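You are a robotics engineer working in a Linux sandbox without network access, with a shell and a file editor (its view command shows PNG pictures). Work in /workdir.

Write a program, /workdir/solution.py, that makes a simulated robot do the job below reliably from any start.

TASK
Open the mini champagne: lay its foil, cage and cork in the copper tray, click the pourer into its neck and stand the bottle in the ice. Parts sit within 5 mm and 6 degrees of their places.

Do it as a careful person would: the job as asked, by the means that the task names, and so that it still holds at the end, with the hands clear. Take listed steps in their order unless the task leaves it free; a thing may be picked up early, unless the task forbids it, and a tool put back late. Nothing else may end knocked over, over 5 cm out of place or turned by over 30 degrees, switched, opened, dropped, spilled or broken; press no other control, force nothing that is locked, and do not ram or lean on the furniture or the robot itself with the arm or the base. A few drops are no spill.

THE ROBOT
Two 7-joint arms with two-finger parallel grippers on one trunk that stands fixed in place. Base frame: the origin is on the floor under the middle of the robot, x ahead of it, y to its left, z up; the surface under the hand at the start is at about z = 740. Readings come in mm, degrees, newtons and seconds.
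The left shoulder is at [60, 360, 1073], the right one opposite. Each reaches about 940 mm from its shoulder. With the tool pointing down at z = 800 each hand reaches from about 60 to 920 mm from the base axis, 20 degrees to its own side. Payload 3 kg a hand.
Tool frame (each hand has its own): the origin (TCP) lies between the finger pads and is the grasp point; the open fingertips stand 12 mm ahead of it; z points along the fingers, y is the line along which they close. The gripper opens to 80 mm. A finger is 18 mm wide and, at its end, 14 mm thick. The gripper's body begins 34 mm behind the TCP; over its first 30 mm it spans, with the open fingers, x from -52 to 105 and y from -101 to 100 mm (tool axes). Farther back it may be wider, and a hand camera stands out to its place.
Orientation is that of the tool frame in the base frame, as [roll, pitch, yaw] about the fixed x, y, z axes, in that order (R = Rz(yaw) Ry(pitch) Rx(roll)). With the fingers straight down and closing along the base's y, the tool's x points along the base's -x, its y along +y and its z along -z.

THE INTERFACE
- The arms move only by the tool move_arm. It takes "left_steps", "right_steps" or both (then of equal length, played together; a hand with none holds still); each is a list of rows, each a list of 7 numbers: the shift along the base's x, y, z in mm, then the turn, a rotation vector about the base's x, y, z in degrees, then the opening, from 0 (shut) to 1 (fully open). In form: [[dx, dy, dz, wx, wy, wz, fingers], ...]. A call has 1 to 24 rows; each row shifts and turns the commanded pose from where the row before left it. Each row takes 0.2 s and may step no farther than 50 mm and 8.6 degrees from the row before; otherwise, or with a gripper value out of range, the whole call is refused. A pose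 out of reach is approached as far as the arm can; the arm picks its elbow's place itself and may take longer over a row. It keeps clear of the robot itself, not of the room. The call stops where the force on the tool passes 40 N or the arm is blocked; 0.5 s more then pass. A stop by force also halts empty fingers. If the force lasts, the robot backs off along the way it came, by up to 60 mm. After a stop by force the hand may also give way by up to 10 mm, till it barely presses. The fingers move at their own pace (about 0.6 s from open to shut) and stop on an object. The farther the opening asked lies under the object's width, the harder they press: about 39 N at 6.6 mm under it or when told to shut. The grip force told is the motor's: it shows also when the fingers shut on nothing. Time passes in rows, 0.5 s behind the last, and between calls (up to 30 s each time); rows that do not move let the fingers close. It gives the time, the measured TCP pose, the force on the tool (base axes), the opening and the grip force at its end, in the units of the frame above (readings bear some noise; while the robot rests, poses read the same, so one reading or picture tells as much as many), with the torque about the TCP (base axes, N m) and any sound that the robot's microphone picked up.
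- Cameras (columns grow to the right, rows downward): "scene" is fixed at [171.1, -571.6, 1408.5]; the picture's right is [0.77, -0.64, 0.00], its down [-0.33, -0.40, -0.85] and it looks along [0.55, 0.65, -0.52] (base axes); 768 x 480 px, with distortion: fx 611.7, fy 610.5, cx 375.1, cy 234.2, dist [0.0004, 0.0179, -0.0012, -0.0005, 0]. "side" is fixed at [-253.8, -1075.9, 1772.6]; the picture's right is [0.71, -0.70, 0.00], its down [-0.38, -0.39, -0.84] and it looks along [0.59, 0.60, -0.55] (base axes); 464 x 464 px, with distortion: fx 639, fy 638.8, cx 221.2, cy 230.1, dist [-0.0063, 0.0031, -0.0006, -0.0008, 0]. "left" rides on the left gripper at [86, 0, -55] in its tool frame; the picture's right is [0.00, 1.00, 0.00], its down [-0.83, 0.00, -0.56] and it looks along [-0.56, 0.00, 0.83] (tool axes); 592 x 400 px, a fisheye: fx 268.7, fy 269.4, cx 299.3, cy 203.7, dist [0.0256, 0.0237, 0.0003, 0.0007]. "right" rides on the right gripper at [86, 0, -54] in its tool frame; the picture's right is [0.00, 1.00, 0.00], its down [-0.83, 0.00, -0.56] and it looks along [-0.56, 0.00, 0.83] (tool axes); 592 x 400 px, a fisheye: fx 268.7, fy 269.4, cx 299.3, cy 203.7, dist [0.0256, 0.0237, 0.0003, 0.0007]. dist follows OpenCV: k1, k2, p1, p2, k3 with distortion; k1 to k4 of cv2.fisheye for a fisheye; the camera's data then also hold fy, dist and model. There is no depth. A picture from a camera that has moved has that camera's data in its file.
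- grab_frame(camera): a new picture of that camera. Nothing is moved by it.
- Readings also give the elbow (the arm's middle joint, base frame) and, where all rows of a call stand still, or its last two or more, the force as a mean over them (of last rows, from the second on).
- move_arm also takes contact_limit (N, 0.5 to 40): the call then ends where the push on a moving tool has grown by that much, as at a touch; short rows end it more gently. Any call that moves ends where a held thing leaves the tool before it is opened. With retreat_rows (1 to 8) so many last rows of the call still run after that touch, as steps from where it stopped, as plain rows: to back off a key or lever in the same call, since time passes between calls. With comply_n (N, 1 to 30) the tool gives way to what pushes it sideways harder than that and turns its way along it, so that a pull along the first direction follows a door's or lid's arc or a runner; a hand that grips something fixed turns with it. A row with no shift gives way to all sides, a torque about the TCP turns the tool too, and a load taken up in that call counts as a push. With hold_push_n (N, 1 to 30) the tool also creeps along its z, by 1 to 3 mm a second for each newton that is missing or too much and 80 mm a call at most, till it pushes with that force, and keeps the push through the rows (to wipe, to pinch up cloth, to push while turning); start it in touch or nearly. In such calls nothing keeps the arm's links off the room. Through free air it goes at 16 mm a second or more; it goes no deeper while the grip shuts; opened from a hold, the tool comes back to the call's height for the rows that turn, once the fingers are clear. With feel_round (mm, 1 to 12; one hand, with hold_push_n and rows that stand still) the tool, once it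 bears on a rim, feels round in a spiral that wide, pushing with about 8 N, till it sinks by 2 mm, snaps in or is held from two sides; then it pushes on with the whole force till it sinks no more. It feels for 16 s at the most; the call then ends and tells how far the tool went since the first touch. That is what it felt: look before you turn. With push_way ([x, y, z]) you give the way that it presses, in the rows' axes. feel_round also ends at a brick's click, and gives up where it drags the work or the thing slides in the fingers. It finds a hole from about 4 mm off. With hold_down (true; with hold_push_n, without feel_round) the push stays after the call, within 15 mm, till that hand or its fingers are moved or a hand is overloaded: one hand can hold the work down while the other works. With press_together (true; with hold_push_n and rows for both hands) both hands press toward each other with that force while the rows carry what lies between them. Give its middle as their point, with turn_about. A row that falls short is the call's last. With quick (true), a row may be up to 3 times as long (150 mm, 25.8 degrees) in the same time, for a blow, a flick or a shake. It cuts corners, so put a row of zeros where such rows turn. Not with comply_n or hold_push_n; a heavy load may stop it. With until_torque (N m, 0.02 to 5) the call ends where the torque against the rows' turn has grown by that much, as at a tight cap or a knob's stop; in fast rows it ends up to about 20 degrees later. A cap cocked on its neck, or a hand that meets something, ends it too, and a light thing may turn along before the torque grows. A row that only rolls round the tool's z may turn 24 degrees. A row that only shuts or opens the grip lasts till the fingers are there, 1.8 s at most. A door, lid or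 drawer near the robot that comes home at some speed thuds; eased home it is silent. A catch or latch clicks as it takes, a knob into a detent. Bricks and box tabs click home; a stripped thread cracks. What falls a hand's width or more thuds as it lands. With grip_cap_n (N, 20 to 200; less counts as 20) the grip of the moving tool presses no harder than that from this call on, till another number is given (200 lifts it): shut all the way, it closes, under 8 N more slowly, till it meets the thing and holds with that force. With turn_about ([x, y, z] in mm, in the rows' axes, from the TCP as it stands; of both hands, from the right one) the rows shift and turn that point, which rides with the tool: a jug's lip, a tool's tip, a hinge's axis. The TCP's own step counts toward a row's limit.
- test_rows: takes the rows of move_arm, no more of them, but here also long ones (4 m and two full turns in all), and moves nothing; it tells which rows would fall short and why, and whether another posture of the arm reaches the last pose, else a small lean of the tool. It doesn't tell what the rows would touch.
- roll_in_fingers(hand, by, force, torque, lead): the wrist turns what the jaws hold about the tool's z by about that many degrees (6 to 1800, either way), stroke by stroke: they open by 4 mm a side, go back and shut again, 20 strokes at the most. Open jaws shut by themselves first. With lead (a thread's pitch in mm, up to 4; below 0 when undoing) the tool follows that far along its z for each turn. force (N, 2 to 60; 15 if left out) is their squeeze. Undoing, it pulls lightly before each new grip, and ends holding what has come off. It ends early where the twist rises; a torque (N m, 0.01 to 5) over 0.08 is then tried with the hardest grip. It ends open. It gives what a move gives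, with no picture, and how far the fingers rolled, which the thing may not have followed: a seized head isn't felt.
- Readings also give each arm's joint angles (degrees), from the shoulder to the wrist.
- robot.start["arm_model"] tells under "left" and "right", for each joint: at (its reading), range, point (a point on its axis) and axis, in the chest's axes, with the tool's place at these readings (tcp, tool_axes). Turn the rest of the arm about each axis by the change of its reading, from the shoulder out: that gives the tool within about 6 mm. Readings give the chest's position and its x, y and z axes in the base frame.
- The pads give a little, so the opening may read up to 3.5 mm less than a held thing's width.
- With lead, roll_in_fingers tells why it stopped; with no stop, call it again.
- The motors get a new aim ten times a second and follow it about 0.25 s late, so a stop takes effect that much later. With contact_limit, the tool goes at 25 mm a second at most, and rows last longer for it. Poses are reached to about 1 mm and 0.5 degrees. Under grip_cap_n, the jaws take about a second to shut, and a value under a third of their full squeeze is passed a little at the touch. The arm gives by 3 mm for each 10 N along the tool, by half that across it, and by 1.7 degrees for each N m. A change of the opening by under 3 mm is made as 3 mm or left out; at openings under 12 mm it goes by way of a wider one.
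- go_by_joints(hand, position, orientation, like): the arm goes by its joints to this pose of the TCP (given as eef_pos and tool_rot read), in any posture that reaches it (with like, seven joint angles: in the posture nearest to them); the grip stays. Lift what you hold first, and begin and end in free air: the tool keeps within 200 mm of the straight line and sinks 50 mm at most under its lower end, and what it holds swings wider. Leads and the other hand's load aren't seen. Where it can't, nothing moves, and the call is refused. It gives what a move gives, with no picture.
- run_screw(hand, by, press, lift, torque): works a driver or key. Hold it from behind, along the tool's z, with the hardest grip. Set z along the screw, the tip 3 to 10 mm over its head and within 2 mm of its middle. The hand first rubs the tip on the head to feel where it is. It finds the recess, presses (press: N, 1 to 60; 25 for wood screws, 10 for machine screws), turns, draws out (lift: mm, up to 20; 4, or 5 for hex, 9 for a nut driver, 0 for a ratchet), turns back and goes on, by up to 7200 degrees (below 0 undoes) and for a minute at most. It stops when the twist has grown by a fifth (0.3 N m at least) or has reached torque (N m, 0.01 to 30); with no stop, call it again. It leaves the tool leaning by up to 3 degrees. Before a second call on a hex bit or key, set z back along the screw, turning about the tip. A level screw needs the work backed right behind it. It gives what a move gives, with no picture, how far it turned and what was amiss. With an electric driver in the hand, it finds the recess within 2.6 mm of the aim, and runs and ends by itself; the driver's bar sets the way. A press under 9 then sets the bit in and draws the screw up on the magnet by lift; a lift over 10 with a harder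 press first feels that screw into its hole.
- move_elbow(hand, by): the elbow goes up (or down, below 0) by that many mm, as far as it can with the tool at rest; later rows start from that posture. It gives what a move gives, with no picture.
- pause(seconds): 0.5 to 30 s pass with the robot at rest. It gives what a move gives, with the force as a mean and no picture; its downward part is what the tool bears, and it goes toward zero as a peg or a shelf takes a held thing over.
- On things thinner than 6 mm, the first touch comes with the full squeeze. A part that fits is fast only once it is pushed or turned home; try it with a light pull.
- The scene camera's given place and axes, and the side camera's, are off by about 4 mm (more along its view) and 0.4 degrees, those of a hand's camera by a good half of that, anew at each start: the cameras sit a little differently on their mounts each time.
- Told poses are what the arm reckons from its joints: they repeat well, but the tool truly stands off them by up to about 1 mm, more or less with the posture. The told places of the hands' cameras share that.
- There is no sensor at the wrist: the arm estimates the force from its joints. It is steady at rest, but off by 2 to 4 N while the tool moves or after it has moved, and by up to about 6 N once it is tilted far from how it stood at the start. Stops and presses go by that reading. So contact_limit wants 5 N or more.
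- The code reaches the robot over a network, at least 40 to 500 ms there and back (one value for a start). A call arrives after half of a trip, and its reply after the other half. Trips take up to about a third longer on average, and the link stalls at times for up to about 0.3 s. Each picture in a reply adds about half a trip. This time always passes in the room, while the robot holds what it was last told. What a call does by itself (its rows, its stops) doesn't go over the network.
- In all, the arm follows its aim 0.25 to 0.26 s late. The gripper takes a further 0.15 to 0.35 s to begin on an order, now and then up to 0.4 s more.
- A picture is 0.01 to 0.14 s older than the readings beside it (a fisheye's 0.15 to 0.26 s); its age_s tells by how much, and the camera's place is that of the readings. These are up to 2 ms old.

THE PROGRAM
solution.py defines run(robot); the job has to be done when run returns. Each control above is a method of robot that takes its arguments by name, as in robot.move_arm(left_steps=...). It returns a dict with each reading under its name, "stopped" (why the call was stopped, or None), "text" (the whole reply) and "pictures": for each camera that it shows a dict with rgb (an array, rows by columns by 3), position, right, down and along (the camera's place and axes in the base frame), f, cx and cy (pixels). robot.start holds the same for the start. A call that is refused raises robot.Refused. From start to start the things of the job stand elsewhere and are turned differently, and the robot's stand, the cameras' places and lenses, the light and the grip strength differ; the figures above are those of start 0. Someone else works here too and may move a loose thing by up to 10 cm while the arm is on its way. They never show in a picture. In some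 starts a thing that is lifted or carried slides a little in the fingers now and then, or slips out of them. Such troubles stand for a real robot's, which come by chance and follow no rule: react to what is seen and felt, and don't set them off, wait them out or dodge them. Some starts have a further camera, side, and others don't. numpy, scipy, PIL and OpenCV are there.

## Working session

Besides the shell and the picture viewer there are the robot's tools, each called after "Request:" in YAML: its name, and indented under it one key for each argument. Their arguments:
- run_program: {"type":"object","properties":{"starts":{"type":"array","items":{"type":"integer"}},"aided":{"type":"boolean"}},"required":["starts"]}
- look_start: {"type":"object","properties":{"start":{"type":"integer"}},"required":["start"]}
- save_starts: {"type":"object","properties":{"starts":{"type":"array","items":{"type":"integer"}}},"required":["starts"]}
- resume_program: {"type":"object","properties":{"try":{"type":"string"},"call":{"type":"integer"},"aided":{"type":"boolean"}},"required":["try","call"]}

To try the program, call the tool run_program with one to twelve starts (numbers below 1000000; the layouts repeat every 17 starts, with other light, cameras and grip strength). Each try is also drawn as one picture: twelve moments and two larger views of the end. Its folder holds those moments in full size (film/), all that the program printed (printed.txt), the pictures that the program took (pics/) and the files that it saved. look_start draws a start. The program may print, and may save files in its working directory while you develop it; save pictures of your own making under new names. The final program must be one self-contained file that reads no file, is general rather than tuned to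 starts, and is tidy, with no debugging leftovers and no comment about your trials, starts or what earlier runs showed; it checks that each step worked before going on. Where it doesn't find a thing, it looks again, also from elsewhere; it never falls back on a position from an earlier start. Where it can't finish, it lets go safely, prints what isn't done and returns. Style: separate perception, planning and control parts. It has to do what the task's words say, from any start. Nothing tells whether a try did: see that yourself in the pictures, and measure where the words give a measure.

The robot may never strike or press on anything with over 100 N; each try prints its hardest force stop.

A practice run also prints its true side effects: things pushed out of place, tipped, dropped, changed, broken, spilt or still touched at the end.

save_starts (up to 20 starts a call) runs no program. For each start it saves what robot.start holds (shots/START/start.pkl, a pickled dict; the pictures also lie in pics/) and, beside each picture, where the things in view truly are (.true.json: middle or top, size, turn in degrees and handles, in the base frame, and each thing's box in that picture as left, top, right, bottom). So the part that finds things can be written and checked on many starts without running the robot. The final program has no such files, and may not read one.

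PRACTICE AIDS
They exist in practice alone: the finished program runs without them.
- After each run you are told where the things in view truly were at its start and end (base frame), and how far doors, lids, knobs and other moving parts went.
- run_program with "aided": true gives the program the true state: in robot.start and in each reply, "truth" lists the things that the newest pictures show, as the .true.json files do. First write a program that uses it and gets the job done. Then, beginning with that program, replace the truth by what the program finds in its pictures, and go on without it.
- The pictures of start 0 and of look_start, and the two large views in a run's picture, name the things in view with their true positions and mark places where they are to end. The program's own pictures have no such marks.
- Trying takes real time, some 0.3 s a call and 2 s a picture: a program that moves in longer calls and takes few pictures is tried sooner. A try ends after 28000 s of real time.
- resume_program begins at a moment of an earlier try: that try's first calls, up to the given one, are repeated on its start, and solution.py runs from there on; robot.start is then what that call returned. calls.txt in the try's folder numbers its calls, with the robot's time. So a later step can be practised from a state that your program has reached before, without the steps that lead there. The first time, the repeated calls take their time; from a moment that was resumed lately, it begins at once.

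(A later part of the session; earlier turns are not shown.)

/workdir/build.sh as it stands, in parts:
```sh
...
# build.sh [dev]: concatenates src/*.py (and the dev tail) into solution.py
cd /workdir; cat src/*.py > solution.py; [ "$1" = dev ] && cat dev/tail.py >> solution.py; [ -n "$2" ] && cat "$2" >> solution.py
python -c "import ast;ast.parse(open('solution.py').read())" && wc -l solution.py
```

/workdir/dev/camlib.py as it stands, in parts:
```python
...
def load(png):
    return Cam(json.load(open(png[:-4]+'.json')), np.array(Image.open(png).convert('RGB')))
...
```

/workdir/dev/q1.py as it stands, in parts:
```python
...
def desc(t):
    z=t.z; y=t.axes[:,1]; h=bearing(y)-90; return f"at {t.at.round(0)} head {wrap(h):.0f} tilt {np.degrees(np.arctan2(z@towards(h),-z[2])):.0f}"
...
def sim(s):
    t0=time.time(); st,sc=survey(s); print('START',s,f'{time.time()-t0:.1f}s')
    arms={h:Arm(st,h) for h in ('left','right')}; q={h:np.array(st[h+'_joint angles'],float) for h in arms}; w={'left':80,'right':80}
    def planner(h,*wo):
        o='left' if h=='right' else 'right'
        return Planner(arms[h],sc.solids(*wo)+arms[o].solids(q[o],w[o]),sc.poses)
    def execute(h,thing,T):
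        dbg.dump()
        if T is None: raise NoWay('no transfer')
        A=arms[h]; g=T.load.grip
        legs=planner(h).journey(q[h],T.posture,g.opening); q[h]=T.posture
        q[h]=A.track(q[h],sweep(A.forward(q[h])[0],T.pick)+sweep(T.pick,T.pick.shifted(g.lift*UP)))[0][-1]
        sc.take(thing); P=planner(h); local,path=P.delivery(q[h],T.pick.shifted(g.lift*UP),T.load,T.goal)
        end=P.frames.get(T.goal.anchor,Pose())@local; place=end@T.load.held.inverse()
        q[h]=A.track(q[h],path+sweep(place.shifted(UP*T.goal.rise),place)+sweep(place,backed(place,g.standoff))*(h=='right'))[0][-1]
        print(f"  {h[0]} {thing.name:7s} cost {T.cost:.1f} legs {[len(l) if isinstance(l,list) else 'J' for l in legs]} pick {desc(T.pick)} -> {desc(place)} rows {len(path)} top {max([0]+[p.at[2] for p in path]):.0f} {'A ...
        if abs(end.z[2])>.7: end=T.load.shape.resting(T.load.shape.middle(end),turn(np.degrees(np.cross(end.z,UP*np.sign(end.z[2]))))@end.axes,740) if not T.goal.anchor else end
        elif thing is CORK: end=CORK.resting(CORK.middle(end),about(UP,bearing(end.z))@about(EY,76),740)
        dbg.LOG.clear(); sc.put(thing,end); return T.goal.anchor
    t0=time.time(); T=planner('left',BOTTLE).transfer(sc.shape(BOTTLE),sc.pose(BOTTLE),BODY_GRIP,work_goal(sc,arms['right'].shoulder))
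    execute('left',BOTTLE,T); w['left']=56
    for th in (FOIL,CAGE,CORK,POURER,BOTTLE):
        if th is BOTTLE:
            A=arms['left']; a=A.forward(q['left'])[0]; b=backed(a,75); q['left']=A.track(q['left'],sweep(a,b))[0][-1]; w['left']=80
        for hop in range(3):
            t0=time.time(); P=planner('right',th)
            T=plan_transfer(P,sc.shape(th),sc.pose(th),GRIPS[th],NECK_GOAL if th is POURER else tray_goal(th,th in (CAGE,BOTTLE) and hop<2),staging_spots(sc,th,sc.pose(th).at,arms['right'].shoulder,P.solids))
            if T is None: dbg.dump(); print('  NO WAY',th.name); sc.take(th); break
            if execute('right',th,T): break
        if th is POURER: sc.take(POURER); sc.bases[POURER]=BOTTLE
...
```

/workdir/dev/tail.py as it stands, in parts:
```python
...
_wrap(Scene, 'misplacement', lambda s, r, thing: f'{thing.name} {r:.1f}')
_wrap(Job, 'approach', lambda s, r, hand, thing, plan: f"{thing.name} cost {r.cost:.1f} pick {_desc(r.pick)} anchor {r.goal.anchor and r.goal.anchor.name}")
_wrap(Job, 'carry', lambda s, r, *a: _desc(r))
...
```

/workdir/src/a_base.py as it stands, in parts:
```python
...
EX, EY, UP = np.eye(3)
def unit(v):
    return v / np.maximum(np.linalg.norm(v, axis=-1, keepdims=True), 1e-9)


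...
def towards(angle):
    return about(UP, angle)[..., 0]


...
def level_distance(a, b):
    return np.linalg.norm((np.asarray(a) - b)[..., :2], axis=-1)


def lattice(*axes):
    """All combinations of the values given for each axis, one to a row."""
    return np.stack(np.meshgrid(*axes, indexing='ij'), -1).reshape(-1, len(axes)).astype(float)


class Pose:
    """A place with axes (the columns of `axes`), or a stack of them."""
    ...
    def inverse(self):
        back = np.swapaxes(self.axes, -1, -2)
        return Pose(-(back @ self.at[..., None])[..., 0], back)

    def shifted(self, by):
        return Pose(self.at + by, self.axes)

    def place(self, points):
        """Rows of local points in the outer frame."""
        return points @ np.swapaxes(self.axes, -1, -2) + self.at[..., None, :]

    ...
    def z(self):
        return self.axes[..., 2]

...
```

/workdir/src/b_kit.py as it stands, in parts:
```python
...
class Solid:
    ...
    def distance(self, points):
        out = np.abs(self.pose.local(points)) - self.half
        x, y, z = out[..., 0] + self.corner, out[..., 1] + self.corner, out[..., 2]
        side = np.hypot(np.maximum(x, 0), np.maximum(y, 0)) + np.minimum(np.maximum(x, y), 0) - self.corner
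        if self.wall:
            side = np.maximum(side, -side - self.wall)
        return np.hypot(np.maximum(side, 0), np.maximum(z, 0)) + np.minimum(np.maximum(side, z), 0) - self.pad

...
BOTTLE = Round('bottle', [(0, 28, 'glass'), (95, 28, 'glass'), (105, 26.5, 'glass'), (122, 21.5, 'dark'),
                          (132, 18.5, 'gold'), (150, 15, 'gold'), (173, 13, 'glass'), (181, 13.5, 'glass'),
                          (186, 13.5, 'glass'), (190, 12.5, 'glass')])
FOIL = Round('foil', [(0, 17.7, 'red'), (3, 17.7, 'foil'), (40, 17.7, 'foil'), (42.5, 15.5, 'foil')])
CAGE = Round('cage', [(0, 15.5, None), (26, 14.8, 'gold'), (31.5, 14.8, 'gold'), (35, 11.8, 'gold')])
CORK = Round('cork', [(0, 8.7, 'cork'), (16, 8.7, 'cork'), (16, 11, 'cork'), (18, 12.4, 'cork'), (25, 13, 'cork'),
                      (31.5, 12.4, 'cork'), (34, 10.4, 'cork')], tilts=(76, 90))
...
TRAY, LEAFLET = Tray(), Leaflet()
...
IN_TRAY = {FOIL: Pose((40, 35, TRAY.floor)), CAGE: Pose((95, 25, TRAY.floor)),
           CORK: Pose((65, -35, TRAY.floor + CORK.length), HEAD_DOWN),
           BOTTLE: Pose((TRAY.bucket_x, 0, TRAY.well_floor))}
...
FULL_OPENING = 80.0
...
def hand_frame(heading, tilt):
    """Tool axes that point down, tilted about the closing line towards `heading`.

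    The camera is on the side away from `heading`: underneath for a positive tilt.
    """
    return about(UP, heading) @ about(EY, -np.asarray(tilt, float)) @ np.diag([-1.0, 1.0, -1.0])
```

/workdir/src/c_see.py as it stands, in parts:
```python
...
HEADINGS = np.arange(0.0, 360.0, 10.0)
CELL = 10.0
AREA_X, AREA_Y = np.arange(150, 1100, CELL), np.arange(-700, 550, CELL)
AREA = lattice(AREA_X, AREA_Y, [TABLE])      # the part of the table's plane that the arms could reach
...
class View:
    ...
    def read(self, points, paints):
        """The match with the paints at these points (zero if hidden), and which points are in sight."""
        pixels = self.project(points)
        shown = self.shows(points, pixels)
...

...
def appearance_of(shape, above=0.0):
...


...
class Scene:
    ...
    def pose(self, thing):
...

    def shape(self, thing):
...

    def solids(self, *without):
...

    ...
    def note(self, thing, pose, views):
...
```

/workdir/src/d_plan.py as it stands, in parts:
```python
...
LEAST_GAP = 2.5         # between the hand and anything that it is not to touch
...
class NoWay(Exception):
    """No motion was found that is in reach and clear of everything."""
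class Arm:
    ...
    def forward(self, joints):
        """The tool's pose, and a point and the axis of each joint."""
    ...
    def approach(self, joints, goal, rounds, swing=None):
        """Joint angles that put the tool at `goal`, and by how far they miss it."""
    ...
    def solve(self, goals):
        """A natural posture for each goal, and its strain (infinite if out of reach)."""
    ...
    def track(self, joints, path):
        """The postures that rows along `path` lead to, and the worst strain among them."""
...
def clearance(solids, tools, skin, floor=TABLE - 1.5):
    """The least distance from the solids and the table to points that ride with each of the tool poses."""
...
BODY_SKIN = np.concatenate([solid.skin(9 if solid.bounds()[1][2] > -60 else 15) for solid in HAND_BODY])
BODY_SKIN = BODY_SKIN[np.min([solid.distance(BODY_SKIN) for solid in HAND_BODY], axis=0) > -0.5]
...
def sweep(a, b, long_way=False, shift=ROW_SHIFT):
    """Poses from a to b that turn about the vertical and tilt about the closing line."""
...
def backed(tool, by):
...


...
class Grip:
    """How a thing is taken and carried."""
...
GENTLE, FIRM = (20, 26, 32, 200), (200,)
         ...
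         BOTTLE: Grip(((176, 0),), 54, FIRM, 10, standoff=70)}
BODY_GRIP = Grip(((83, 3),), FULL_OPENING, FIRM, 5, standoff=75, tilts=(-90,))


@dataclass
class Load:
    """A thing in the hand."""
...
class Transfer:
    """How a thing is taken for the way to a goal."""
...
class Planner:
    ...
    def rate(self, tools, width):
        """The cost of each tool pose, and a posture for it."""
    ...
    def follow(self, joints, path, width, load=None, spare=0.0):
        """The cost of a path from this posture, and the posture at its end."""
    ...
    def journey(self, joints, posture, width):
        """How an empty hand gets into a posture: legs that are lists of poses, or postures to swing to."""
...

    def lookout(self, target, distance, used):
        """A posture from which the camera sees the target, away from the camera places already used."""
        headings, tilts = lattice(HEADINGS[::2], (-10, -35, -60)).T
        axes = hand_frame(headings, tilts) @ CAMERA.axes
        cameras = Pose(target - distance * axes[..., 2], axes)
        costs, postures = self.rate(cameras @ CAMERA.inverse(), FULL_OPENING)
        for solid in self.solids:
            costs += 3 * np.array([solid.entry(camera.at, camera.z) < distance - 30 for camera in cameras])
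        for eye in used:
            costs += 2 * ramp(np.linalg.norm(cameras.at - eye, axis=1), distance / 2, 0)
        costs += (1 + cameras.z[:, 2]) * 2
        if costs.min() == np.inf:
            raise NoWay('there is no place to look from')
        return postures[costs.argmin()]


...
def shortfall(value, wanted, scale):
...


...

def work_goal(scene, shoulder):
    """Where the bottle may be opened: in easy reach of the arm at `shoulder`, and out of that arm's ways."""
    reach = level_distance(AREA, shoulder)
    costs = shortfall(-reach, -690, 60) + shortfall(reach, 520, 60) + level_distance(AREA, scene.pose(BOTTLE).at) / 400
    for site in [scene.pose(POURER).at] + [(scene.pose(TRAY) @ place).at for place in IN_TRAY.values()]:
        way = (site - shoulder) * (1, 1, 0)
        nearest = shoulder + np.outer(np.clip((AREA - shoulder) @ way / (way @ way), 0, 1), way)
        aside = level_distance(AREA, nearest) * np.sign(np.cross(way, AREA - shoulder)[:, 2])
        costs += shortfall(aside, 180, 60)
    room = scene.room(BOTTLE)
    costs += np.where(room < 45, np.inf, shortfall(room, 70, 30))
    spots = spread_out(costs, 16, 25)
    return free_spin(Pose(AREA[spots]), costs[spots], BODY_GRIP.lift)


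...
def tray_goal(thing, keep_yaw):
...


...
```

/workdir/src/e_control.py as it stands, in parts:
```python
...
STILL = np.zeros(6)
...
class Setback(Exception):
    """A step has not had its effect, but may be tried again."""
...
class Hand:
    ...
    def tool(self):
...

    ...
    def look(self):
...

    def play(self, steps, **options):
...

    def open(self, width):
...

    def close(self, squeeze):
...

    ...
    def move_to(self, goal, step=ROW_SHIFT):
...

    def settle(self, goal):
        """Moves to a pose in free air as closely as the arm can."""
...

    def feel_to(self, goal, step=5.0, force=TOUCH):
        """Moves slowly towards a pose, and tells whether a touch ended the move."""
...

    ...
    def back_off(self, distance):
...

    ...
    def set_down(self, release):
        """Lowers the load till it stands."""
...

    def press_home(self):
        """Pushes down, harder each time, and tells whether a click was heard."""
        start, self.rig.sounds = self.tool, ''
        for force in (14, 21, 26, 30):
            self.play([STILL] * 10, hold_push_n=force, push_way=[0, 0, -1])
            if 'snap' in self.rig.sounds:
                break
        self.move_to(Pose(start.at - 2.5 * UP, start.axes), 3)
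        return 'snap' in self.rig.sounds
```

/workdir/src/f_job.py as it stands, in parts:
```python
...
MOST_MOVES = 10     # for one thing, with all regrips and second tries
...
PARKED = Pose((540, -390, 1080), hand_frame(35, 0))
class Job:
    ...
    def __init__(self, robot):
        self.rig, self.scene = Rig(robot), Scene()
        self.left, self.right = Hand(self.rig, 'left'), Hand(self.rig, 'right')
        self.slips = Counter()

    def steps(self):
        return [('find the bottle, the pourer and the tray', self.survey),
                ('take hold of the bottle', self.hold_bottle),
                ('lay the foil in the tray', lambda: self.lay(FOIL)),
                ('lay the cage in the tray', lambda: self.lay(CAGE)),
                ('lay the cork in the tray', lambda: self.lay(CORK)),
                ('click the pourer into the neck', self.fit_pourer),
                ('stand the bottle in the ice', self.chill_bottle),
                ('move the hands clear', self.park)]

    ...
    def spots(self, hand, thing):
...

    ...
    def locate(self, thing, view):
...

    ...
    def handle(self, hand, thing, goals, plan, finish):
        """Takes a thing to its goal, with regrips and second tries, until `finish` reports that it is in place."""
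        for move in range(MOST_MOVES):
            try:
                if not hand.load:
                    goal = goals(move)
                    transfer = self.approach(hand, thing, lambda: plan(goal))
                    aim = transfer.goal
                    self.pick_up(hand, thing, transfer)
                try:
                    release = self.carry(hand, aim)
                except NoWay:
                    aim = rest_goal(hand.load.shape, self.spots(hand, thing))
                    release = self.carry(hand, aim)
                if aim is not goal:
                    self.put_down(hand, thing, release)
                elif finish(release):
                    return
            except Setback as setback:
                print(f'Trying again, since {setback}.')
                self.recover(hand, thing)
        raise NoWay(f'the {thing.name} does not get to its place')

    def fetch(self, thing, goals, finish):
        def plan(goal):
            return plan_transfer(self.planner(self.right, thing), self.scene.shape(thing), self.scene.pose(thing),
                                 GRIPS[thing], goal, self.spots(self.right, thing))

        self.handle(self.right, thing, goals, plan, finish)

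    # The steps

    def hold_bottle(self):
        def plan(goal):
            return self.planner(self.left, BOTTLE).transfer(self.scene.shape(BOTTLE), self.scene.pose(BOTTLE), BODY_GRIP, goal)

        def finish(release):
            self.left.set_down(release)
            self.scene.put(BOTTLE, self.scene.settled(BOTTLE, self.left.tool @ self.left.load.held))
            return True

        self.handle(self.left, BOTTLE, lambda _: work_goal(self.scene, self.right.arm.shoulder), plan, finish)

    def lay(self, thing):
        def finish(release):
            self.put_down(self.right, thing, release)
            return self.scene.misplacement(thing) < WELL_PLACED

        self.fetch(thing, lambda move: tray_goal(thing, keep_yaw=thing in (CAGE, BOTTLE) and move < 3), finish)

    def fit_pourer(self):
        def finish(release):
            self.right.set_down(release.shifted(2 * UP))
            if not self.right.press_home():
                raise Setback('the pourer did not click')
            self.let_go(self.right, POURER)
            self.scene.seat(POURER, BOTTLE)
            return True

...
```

```bash
cd /workdir && python - <<'EOF'
def sub(f,a,b,n=1):
    s=open(f).read(); assert s.count(a)>=1,(f,a); open(f,'w').write(s.replace(a,b) if n==0 else s.replace(a,b,n))
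P,C,J,S='src/d_plan.py','src/e_control.py','src/f_job.py','src/c_see.py'
sub(P,'''BODY_GRIP = Grip(((83, 3),), FULL_OPENING, FIRM, 5, standoff=75, tilts=(-90,))
''','''BODY_GRIP = Grip(((83, 3),), FULL_OPENING, FIRM, 5, standoff=75, tilts=(-90,))
WALL_GRIP = Grip(((80, 46),), 52, FIRM, 0, standoff=110, tilts=(-30, -15, 0, 15, 30))     # across the bucket's wall and the ice
''')
sub(P,'''    def lookout(self, target, distance, used):''','''    def tow(self, tray, place):
        """The best way to take the tray by its bucket for sliding it to another place, or None."""
        (height, radius), width = WALL_GRIP.spots[0], WALL_GRIP.opening
        headings, tilts, sides = lattice(HEADINGS, WALL_GRIP.tilts, (-90, 90)).T
        grasps = Pose(radius * towards(headings + sides) + (TRAY.bucket_x, 0, height), hand_frame(headings, tilts))
        grasps = grasps[clearance(TRAY.solids, grasps, BODY_SKIN, -np.inf) > 2 * LEAST_GAP]
        picks, ends = tray @ grasps, place @ grasps
        (costs, postures), (end_costs, _) = self.rate(picks, width), self.rate(ends, width)
        lever = np.cross(picks.at - (tray @ Pose(EX * TRAY.bucket_x / 2)).at, unit(place.at - tray.at))[:, 2]
        costs += end_costs + (lever / 40) ** 2 + 1 + picks.z[:, 2]
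        for k in np.argsort(costs)[:min(np.isfinite(costs).sum(), 30)]:
            rise, waiting = self.follow(postures[k], sweep(picks[k], backed(picks[k], WALL_GRIP.standoff)), width)
            slide, _ = self.follow(postures[k], sweep(picks[k], ends[k]) + sweep(ends[k], backed(ends[k], WALL_GRIP.standoff)), width)
            if rise + slide < np.inf:
                return Transfer(Load(TRAY, grasps[k].inverse(), WALL_GRIP), None, picks[k], waiting, costs[k])

    def lookout(self, target, distance, used):''')
sub(P,'''def work_goal(scene, shoulder):
    """Where the bottle may be opened: in easy reach of the arm at `shoulder`, and out of that arm's ways."""''','''def tray_in_reach(scene, shoulder):
    """Where the tray is to be slid so that the arm at `shoulder` reaches the parts' places; None if it may stay."""
    tray, room = scene.pose(TRAY), scene.room(TRAY).reshape(len(AREA_X), -1)
    shifts = lattice(np.arange(-180, 1, CELL), np.arange(-150, 151, CELL), [0])
    reach = np.max([level_distance((tray @ IN_TRAY[part]).at + shifts, shoulder) for part in (FOIL, CAGE, CORK)], axis=0)
    rim = tray.place(appearance_of(TRAY).track[::2])
    swept = rim + np.linspace(0.25, 1, 4)[:, None, None, None] * shifts[:, None]
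    cells = np.clip(np.rint((swept - AREA[0])[..., :2] / CELL).astype(int), 0, np.array(room.shape) - 1)
    gap = room[cells[..., 0], cells[..., 1]].min((0, 2))
    costs = shortfall(-reach, -770, 25) + np.where(gap < 12, np.inf, shortfall(gap, 45, 25)) + level_distance(shifts, 0) / 300
    stay = level_distance(shifts, 0).argmin()
    return tray.shifted(shifts[costs.argmin()]) if reach[stay] > 800 and costs.min() < np.inf else None


def work_goal(scene, shoulder, tray_home):
    """Where the bottle may be opened: in easy reach of the arm at `shoulder`, and out of that arm's and the tray's ways."""''')
sub(P,'''    room = scene.room(BOTTLE)
    costs += np.where(room < 45''','''    room = np.minimum(scene.room(BOTTLE), TRAY.solids[1].moved(tray_home).distance(AREA))
    costs += np.where(room < 45''')
sub(C,'''        start, self.rig.sounds = self.tool, ''
        for force in (14, 21, 26, 30):
            self.play([STILL] * 10, hold_push_n=force, push_way=[0, 0, -1])
            if 'snap' in self.rig.sounds:
                break
        self.move_to(Pose(start.at - 2.5 * UP, start.axes), 3)
        return 'snap' in self.rig.sounds
''','''        self.rig.sounds = ''
        for force in (14, 21, 26, 30):
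            self.play([STILL] * 10, hold_push_n=force, push_way=[0, 0, -1])
            if 'snap' in self.rig.sounds:
                break
        self.ease()
        return 'snap' in self.rig.sounds

    def feel_round(self):
        """Feels for a hole under the load, which bears on its rim."""
        self.play([STILL] * 10, hold_push_n=10, push_way=[0, 0, -1], feel_round=6)
        self.ease()

    def ease(self):
        """Raises the arm's aim until the tool no longer presses down."""
        for _ in range(8):
            push = self.read('force')[2]
            if push < 3:
                break
            self.play([np.append(UP * min(0.4 * push, 4), np.zeros(3)), STILL, STILL])
''')
sub(J,'''        self.slips = Counter()
''','''        self.slips = Counter()
        self.tray_shift = np.zeros(3)   # by which the tray has been drawn nearer
''')
sub(J,'''                ('take hold of the bottle', self.hold_bottle),''','''                ('bring the tray within reach', self.draw_tray_near),
                ('take hold of the bottle', self.hold_bottle),''')
sub(J,'''                ('click the pourer into the neck', self.fit_pourer),''','''                ('click the pourer into the neck', self.fit_pourer),
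                ('put the tray back', self.put_tray_back),''')
sub(J,'''        for move in range(MOST_MOVES):
            try:
                if not hand.load:
                    goal = goals(move)
''','''        hops = 0
        for _ in range(MOST_MOVES):
            try:
                if not hand.load:
                    goal = goals(hops)
''')
sub(J,'''                if aim is not goal:
''','''                hops += 1
                if aim is not goal:
''')
sub(J,'''    # The steps

''','''    def slide_tray(self, shift):
        """Slides the tray over the table by its bucket."""
        hand, scene = self.right, self.scene
        for _ in range(3):
            try:
                transfer = self.approach(hand, TRAY, lambda: self.planner(hand, TRAY).tow(scene.pose(TRAY), scene.pose(TRAY).shifted(shift)))
                start = scene.pose(TRAY)
                hand.settle(backed(transfer.pick, 40))
                if not hand.feel_to(transfer.pick):
                    hand.close(WALL_GRIP.squeezes[0])
                if hand.holding:
                    hand.follow(sweep(hand.tool, hand.tool.shifted(shift), shift=6))
                    scene.note(TRAY, start.shifted(hand.tool.at - transfer.pick.at), [])
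                hand.open(WALL_GRIP.opening)
                hand.back_off(WALL_GRIP.standoff)
                self.locate(TRAY, self.look(hand))
                moved = scene.pose(TRAY).at - start.at
                self.tray_shift, shift = self.tray_shift + moved, shift - moved
                if np.linalg.norm(shift) < 15:
                    return
            except Setback as setback:
                print(f'Trying again, since {setback}.')
        raise NoWay('the tray does not slide')

    # The steps

    def draw_tray_near(self):
        if place := tray_in_reach(self.scene, self.right.arm.shoulder):
            self.slide_tray(place.at - self.scene.pose(TRAY).at)

    def put_tray_back(self):
        if np.linalg.norm(self.tray_shift) > 15:
            self.slide_tray(-self.tray_shift)

''')
sub(J,'''if place := tray_in_reach(self.scene, self.right.arm.shoulder):''','''if (place := tray_in_reach(self.scene, self.right.arm.shoulder)) is not None:''')
sub(J,'''        self.handle(self.left, BOTTLE, lambda _: work_goal(self.scene, self.right.arm.shoulder), plan, finish)''','''        def goals(_):
            return work_goal(self.scene, self.right.arm.shoulder, self.scene.pose(TRAY).shifted(-self.tray_shift))

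        self.handle(self.left, BOTTLE, goals, plan, finish)''')
sub(J,"lambda move: tray_goal(thing, keep_yaw=thing in (CAGE, BOTTLE) and move < 3)","lambda hops: tray_goal(thing, keep_yaw=thing in (CAGE, BOTTLE) and hops < 4)")
sub(J,'''            self.right.set_down(release.shifted(2 * UP))
            if not''','''            if self.right.feel_to(release.shifted(22 * UP)):
                raise Setback('the pourer met something on its way down')
            self.right.feel_to(release.shifted(UP), 1.5, 5)
            if self.right.tool.at[2] > release.at[2] + 8:
                self.right.feel_round()
            if self.right.tool.at[2] > release.at[2] + 14 or not''')
sub('dev/tail.py',"anchor {r.goal.anchor and r.goal.anchor.name}","anchor {r.goal and r.goal.anchor and r.goal.anchor.name}")
sub('dev/q1.py',"""    t0=time.time(); T=planner('left',BOTTLE).transfer(sc.shape(BOTTLE),sc.pose(BOTTLE),BODY_GRIP,work_goal(sc,arms['right'].shoulder))""",
"""    def tow(place):
        T=planner('right',TRAY).tow(sc.pose(TRAY),place); A=arms['right']
        if T is None: raise NoWay('no tow')
        legs=planner('right').journey(q['right'],T.posture,52); end=backed(place@T.load.held.inverse(),110)
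        q['right']=A.track(T.posture,sweep(A.forward(T.posture)[0],end))[0][-1]
        print(f"  tow {(place.at-sc.pose(TRAY).at)[:2].round()} cost {T.cost:.1f} legs {[len(l) if isinstance(l,list) else 'J' for l in legs]} {desc(T.pick)}"); sc.note(TRAY,place,[])
    q['right']=arms['right'].solve(PARKED[None])[0][0]
    home=sc.pose(TRAY); near=tray_in_reach(sc,arms['right'].shoulder)
    if near is not None: tow(near)
    t0=time.time(); T=planner('left',BOTTLE).transfer(sc.shape(BOTTLE),sc.pose(BOTTLE),BODY_GRIP,work_goal(sc,arms['right'].shoulder,home))""")
sub('dev/q1.py',"""        if th is BOTTLE:
""","""        if th is BOTTLE:
            if near is not None: tow(home)
""")
sub('dev/q1.py',"for hop in range(3):","for hop in range(4):")
sub('dev/q1.py',"th in (CAGE,BOTTLE) and hop<2","th in (CAGE,BOTTLE) and hop<3")
EOF
cd dev; export OMP_NUM_THREADS=1 OPENBLAS_NUM_THREADS=1; time bash q1all.sh "1 2 4 7 9" "12 13 14 15 16"
```

```text
START 1 3.1s
 tow [-40 -20] cost 0.0 legs [11] [ 783 -157 820] h-28 t0
 l bottle cost 1.8 legs [0, J, J, J, 4] [767 148 823] h118 t-90 -> [629 73 823] h110 t-90 top 828 lean 0 5.9s q [ 36 48 -24 118 132 92 24]
 r foil cost 0.4 legs [8] [630 70 943] h-40 t-22 -> [ 833 -211 777] h-88 t-22 top 995 * lean 0 2.5s q [10 63 -9 57 35 63 77]
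 r cage cost 0.6 legs [17] [630 70 944] h0 t-15 -> [ 844 -266 773] h132 t-15 top 988 * lean 0 2.0s q [ 5 57 7 69 -25 48 -108]
 r cork cost 3.5 legs [4, J, 2] [631 66 940] h-80 t-68 -> [ 671 -440 757] h0 t22 top 972 lean 90 12.1s q [-10 32 6 128 28 -3 -34]
 r cork cost 3.0 legs [5, J, 5] [ 697 -440 758] h-180 t29 -> [ 690 -450 776] h52 t-59 top 801 lean 164 3.0s q [ 26 83 -47 44 3 102 -54]
 r cork cost 0.3 legs [5, J, 6] [ 687 -454 772] h22 t15 -> [ 777 -261 776] h52 t15 top 876 * lean 180 1.0s q [ 4 43 3 95 17 32 -60]
 r pourer cost 0.4 legs [4, J, 4] [635 -91 781] h-60 t0 -> [630 70 950] h-50 t-0 top 980 * lean 0 1.1s q [34 33 5 81 -3 65 89]
 tow [40 20] cost 0.0 legs [9] [ 743 -177 820] h-28 t0
 r bottle cost 2.0 legs [1, J, 2] [630 70 916] h-120 t-53 -> [630 70 916] h-48 t-52 top 926 lean 0 1.1s q [22 52 -4 61 50 92 57]
 r bottle cost 2.4 legs [1, J, J, J, 1] [630 70 916] h172 t-52 -> [ 805 -116 932] h-128 t-52 top 1066 * lean 0 5.6s q [ -46 63 66 105 -50 10 -200]
START 2 1.8s
 tow [-60 80] cost 0.0 legs [12] [761 -76 820] h39 t0
 NOWAY the left arm has no clear way
START 4 1.8s
 tow [ -70 -150] cost 0.0 legs [12] [ 791 -110 820] h5 t0
 l bottle cost 3.1 legs [J, J, 0, J, J, 3] [734 190 823] h124 t-90 -> [618 153 823] h120 t-90 top 828 lean 0 2.5s q [ 34 45 -27 128 136 95 21]
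 r foil cost 0.4 legs [12] [620 150 943] h-30 t-15 -> [ 800 -273 777] h-55 t-15 top 992 * lean 0 2.2s q [ 8 61 -9 58 22 70 49]
 r cage cost 0.7 legs [31] [620 150 944] h140 t-15 -> [ 823 -324 773] h-75 t-15 top 992 * lean 0 2.1s q [ 11 65 -24 56 39 70 59]
 r cork cost 3.5 legs [4, J, 2] [617 147 940] h40 t45 -> [ 683 -512 757] h70 t-45 top 970 lean 90 10.3s q [-10 51 13 87 -55 74 -39]
 r cork cost 3.0 legs [5, J, 5] [ 674 -536 758] h70 t29 -> [ 680 -530 776] h-125 t-59 top 801 lean 164 3.6s q [-11 46 -24 104 88 75 36]
 r cork cost 0.2 legs [35] [ 683 -526 772] h45 t15 -> [ 756 -333 776] h65 t15 top 876 * lean 180 0.9s q [ -3 41 3 98 20 36 -81]
 r pourer cost 0.4 legs [15] [632 9 781] h120 t0 -> [620 150 950] h130 t-0 top 980 * lean 0 1.0s q [ 40 44 3 64 -3 73 -87]
 tow [ 70 150] cost 0.0 legs [1, J, 1] [ 721 -260 820] h5 t0
 r bottle cost 2.6 legs [1, J, 2] [620 150 916] h-120 t-60 -> [620 150 916] h-55 t-60 top 926 lean 0 1.4s q [26 54 -3 63 61 85 61]
 r bottle cost 1.4 legs [10] [620 150 916] h-115 t-53 -> [620 150 916] h-45 t-53 top 926 lean 0 3.1s q [27 65 -3 40 52 96 66]
 r bottle cost 0.7 legs [8] [620 150 916] h-95 t-53 -> [787 -64 932] h-85 t-53 top 1026 * lean 0 0.5s q [ 14 48 -11 70 64 75 68]
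START 7 1.7s
 tow [ -90 -150] cost 0.0 legs [17] [ 826 -259 820] h151 t0
 l bottle cost 1.8 legs [J, J, 35] [708 64 823] h117 t-90 -> [669 23 823] h110 t-90 top 828 lean 0 0.4s q [ 42 54 -27 108 139 89 30]
 r foil cost 0.3 legs [13] [670 20 943] h140 t-23 -> [ 774 -269 777] h121 t-23 top 994 * lean 0 2.4s q [ 20 45 -9 92 -24 39 -89]
 r cage cost 0.6 legs [4, J, 1] [670 20 944] h-60 t-8 -> [ 810 -226 773] h41 t-8 top 986 * lean 0 2.2s q [ 8 66 7 50 -11 71 -26]
 r cork cost 3.8 legs [4, J, 3] [672 17 940] h120 t90 -> [ 713 -562 757] h70 t-0 top 975 lean 90 10.6s q [ 15 53 -39 92 41 50 -110]
 r cork cost 3.2 legs [5, J, 5] [ 704 -586 758] h70 t29 -> [ 710 -580 776] h-149 t-59 top 801 lean 164 2.7s q [-13 43 -19 108 105 59 38]
 r cork cost 0.6 legs [5, J, 4] [ 714 -577 772] h161 t0 -> [ 847 -281 776] h-169 t-0 top 916 * lean 180 0.9s q [ 2 66 8 50 -8 64 -182]
 r pourer cost 0.4 legs [22] [ 685 -141 781] h40 t0 -> [670 20 950] h50 t-0 top 980 * lean 0 1.1s q [ 28 34 5 80 -3 66 -17]
 tow [ 90 150] cost 0.0 legs [15] [ 736 -409 820] h151 t0
 r bottle cost 1.4 legs [1, J, 2] [670 20 916] h-130 t-53 -> [670 20 916] h-49 t-53 top 926 lean 0 1.5s q [16 59 -2 50 48 98 59]
 r bottle cost 0.8 legs [10] [670 20 916] h-119 t-53 -> [ 848 -219 932] h-99 t-53 top 1026 * lean 0 0.5s q [ 3 50 -12 66 65 75 70]
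START 9 1.8s
 tow [ -60 -150] cost 0.0 legs [13] [783 -99 820] h121 t0
 l bottle cost 3.2 legs [J, J, 0, J, J, J, 4] [760 174 822] h118 t-90 -> [618 153 823] h120 t-90 top 828 lean 0 1.7s q [ 31 44 -25 127 135 94 20]
 r foil cost 0.5 legs [13] [620 150 943] h110 t-15 -> [ 783 -253 777] h41 t-15 top 991 * lean 0 2.1s q [ 17 65 -12 51 4 78 -31]
 r cage cost 0.5 legs [14] [620 150 944] h100 t-8 -> [ 836 -272 773] h-179 t-8 top 985 * lean 0 1.8s q [ 0 56 10 73 -12 45 -168]
 r cork cost 3.5 legs [4, J, 2] [617 147 940] h40 t45 -> [ 683 -482 757] h70 t-45 top 975 lean 90 10.3s q [-11 52 17 86 -56 77 -37]
 r cork cost 2.8 legs [5, J, 7] [ 674 -506 758] h70 t29 -> [ 680 -509 776] h-109 t-59 top 801 lean 164 2.8s q [-11 52 -25 93 78 85 35]
 r cork cost 0.3 legs [5, J, 4] [ 682 -505 772] h-79 t-15 -> [ 797 -326 776] h-69 t-15 top 876 * lean 180 0.9s q [-3 56 3 68 13 63 61]
 r pourer cost 0.4 legs [22] [635 9 781] h40 t0 -> [620 150 950] h50 t0 top 980 * lean 0 1.0s q [40 44 3 64 -3 73 -7]
 tow [ 60 150] cost 0.0 legs [12] [ 723 -249 820] h121 t0
 r bottle cost 1.2 legs [1, J, 2] [620 150 916] h-120 t-53 -> [620 150 916] h-49 t-53 top 926 lean 0 3.2s q [28 58 -4 53 53 89 64]
 r bottle cost 0.7 legs [5] [620 150 916] h-79 t-53 -> [ 744 -122 932] h-69 t-53 top 1026 * lean 0 0.4s q [ 8 51 -10 63 56 92 59]
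START 12 3.4s
 tow [-40 -70] cost 0.0 legs [12] [ 765 -185 820] h117 t0
 l bottle cost 1.6 legs [0, J, J, J, 3] [662 101 823] h116 t-90 -> [639 73 823] h110 t-90 top 828 lean 0 2.3s q [ 41 50 -29 117 135 94 27]
 r foil cost 0.4 legs [11] [640 70 943] h90 t-23 -> [ 781 -246 777] h57 t-23 top 995 * lean 0 2.5s q [ 17 72 -8 39 -8 86 -42]
 r cage cost 0.5 legs [11] [640 70 944] h90 t8 -> [ 836 -258 773] h-33 t8 top 987 * lean 0 2.0s q [ 26 60 -26 68 23 51 32]
 r cork cost 3.5 legs [17] [641 66 940] h-70 t-68 -> [ 671 -488 757] h-10 t22 top 976 lean 90 11.2s q [ -7 33 0 126 32 -2 -29]
 r cork cost 3.4 legs [5, J, 5] [ 696 -493 758] h170 t29 -> [ 690 -499 776] h-83 t-59 top 841 lean 164 3.4s q [-17 69 -23 58 62 104 36]
 r cork cost 0.3 legs [7, J, 4] [ 689 -495 772] h-63 t-15 -> [ 803 -317 776] h-63 t-15 top 876 * lean 180 1.0s q [-2 60 3 61 12 67 57]
 r pourer cost 0.4 legs [13] [636 -91 781] h-60 t0 -> [640 70 950] h-50 t-0 top 980 * lean 0 1.1s q [33 35 4 78 -3 67 88]
 tow [40 70] cost 0.0 legs [1, J, 1] [ 725 -255 820] h117 t0
 r bottle cost 2.4 legs [1, J, 1] [640 70 916] h-70 t-53 -> [ 725 -206 932] h167 t-53 top 1026 * lean 0 1.8s q [ 75 42 -56 105 153 -12 76]
START 13 1.8s
 tow [ -40 -150] cost 0.0 legs [10] [ 800 -252 820] h-22 t0
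 l bottle cost 2.5 legs [0, J, 6] [771 132 823] h116 t-90 -> [669 63 823] h110 t-90 top 828 lean 0 1.0s q [ 35 51 -24 110 133 90 28]
 r foil cost 0.3 legs [1, J, 1] [670 60 943] h160 t-22 -> [ 745 -263 777] h148 t-22 top 995 * lean 0 2.5s q [ 20 38 -11 109 -27 19 -112]
 r cage cost 0.4 legs [13] [670 60 944] h170 t-15 -> [ 757 -208 773] h68 t-15 top 986 * lean 0 2.0s q [ 28 56 -18 71 4 64 -54]
 r cork cost 3.6 legs [4, J, 2] [666 59 940] h20 t45 -> [ 694 -553 757] h130 t-45 top 977 lean 90 10.7s q [ -40 41 29 115 -115 40 -49]
 r cork cost 3.4 legs [5, J, 7] [ 711 -573 758] h130 t29 -> [ 697 -574 777] h48 t-52 top 802 lean 157 2.6s q [ 15 78 -42 50 0 91 -57]
 r cork cost 0.4 legs [5, J, 6] [ 695 -576 772] h-102 t-1 -> [ 816 -240 776] h-72 t0 top 916 * lean 180 1.1s q [ 4 58 8 66 -8 57 84]
 r pourer cost 0.4 legs [4, J, 4] [682 -91 781] h-10 t0 -> [670 60 950] h-10 t-0 top 980 * lean 0 1.5s q [33 39 2 71 -1 69 45]
 tow [ 40 150] cost 0.0 legs [15] [ 760 -402 820] h-22 t0
 r bottle cost 0.8 legs [1, J, 1] [670 60 916] h-50 t-53 -> [ 817 -209 932] h-152 t-52 top 1026 * lean 0 0.5s q [ 19 27 -6 105 104 14 68]
START 14 1.7s
 l bottle cost 1.7 legs [J, J, 35] [728 75 823] h116 t-90 -> [578 123 823] h120 t-90 top 828 lean 0 0.5s q [ 40 42 -28 134 141 96 19]
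 r foil cost 0.4 legs [15] [580 120 943] h-50 t-15 -> [ 839 -190 777] h-92 t-15 top 996 * lean 0 2.2s q [ 14 65 -10 54 27 61 88]
 r cage cost 0.5 legs [22] [580 120 944] h40 t-15 -> [ 837 -246 773] h118 t-15 top 985 * lean 0 2.0s q [ 11 59 1 65 -19 53 -96]
 r cork cost 3.5 legs [4, J, 2] [577 117 940] h40 t45 -> [ 615 -242 757] h60 t-45 top 968 lean 90 11.7s q [ 29 52 -8 82 -20 83 -29]
 r cork cost 2.7 legs [5, J, 5] [ 602 -264 758] h60 t29 -> [ 610 -279 776] h-112 t-59 top 801 lean 164 3.2s q [ 21 36 -32 127 99 72 27]
 r cork cost 0.3 legs [5, J, 6] [ 612 -275 772] h18 t15 -> [ 773 -225 776] h38 t15 top 876 * lean 180 1.1s q [ 13 43 -3 97 19 28 -44]
 r pourer cost 0.4 legs [8] [584 -42 781] h30 t0 -> [580 120 950] h40 t0 top 980 * lean 0 1.1s q [39 32 5 83 -3 65 4]
 r bottle cost 1.2 legs [30] [580 120 916] h-100 t-53 -> [580 120 916] h-42 t-52 top 926 lean 0 3.3s q [28 51 -4 63 50 92 57]
 r bottle cost 0.8 legs [9] [580 120 916] h-102 t-52 -> [ 791 -101 932] h-82 t-52 top 1026 * lean 0 0.4s q [ 11 51 -12 63 63 83 66]
START 15 1.8s
 tow [-50 -70] cost 0.0 legs [12] [ 770 -133 820] h117 t0
 NOWAY the left arm has no clear way
START 16 1.7s
 tow [-80 -40] cost 0.0 legs [10] [ 698 -122 820] h99 t0
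 l bottle cost 1.8 legs [J, J, 0, J, J, J, 4] [768 156 823] h122 t-90 -> [578 133 823] h120 t-90 top 828 lean 0 2.1s q [ 36 41 -25 134 138 96 17]
 r foil cost 0.5 legs [9] [580 130 943] h80 t-15 -> [683 -56 777] h59 t-15 top 992 * lean 0 2.6s q [ 32 53 -6 72 -3 68 -29]
 r cage cost 0.4 legs [10] [580 130 944] h60 t-8 -> [721 -14 773] h39 t-8 top 985 * lean 0 2.1s q [ 31 61 -5 58 3 68 -12]
 r cork cost 3.6 legs [4, J, 4] [577 128 940] h30 t45 -> [ 624 -373 757] h130 t-45 top 976 lean 90 11.2s q [ -26 34 35 130 -105 52 -37]
 r cork cost 3.2 legs [5, J, 5] [ 641 -393 758] h130 t29 -> [ 640 -390 776] h39 t-59 top 801 lean 164 2.9s q [ 26 79 -39 46 5 112 -41]
 r cork cost 0.5 legs [27] [ 636 -393 772] h159 t-0 -> [756 -71 776] h-171 t-0 top 916 * lean 180 1.0s q [ 16 55 9 71 -9 55 -162]
 r pourer cost 0.4 legs [4, J, 4] [584 -40 781] h-20 t0 -> [580 130 950] h-10 t0 top 980 * lean 0 1.2s q [40 34 5 81 -3 66 55]
 tow [80 40] cost 0.0 legs [17] [ 618 -162 820] h99 t0
 r bottle cost 0.6 legs [28] [580 130 916] h-160 t-60 -> [ 744 -115 932] h179 t-60 top 1026 * lean 0 0.5s q [ 32 20 -11 115 -122 21 -40]
real	2m6.035s
user	4m2.129s
sys	0m1.376s
```

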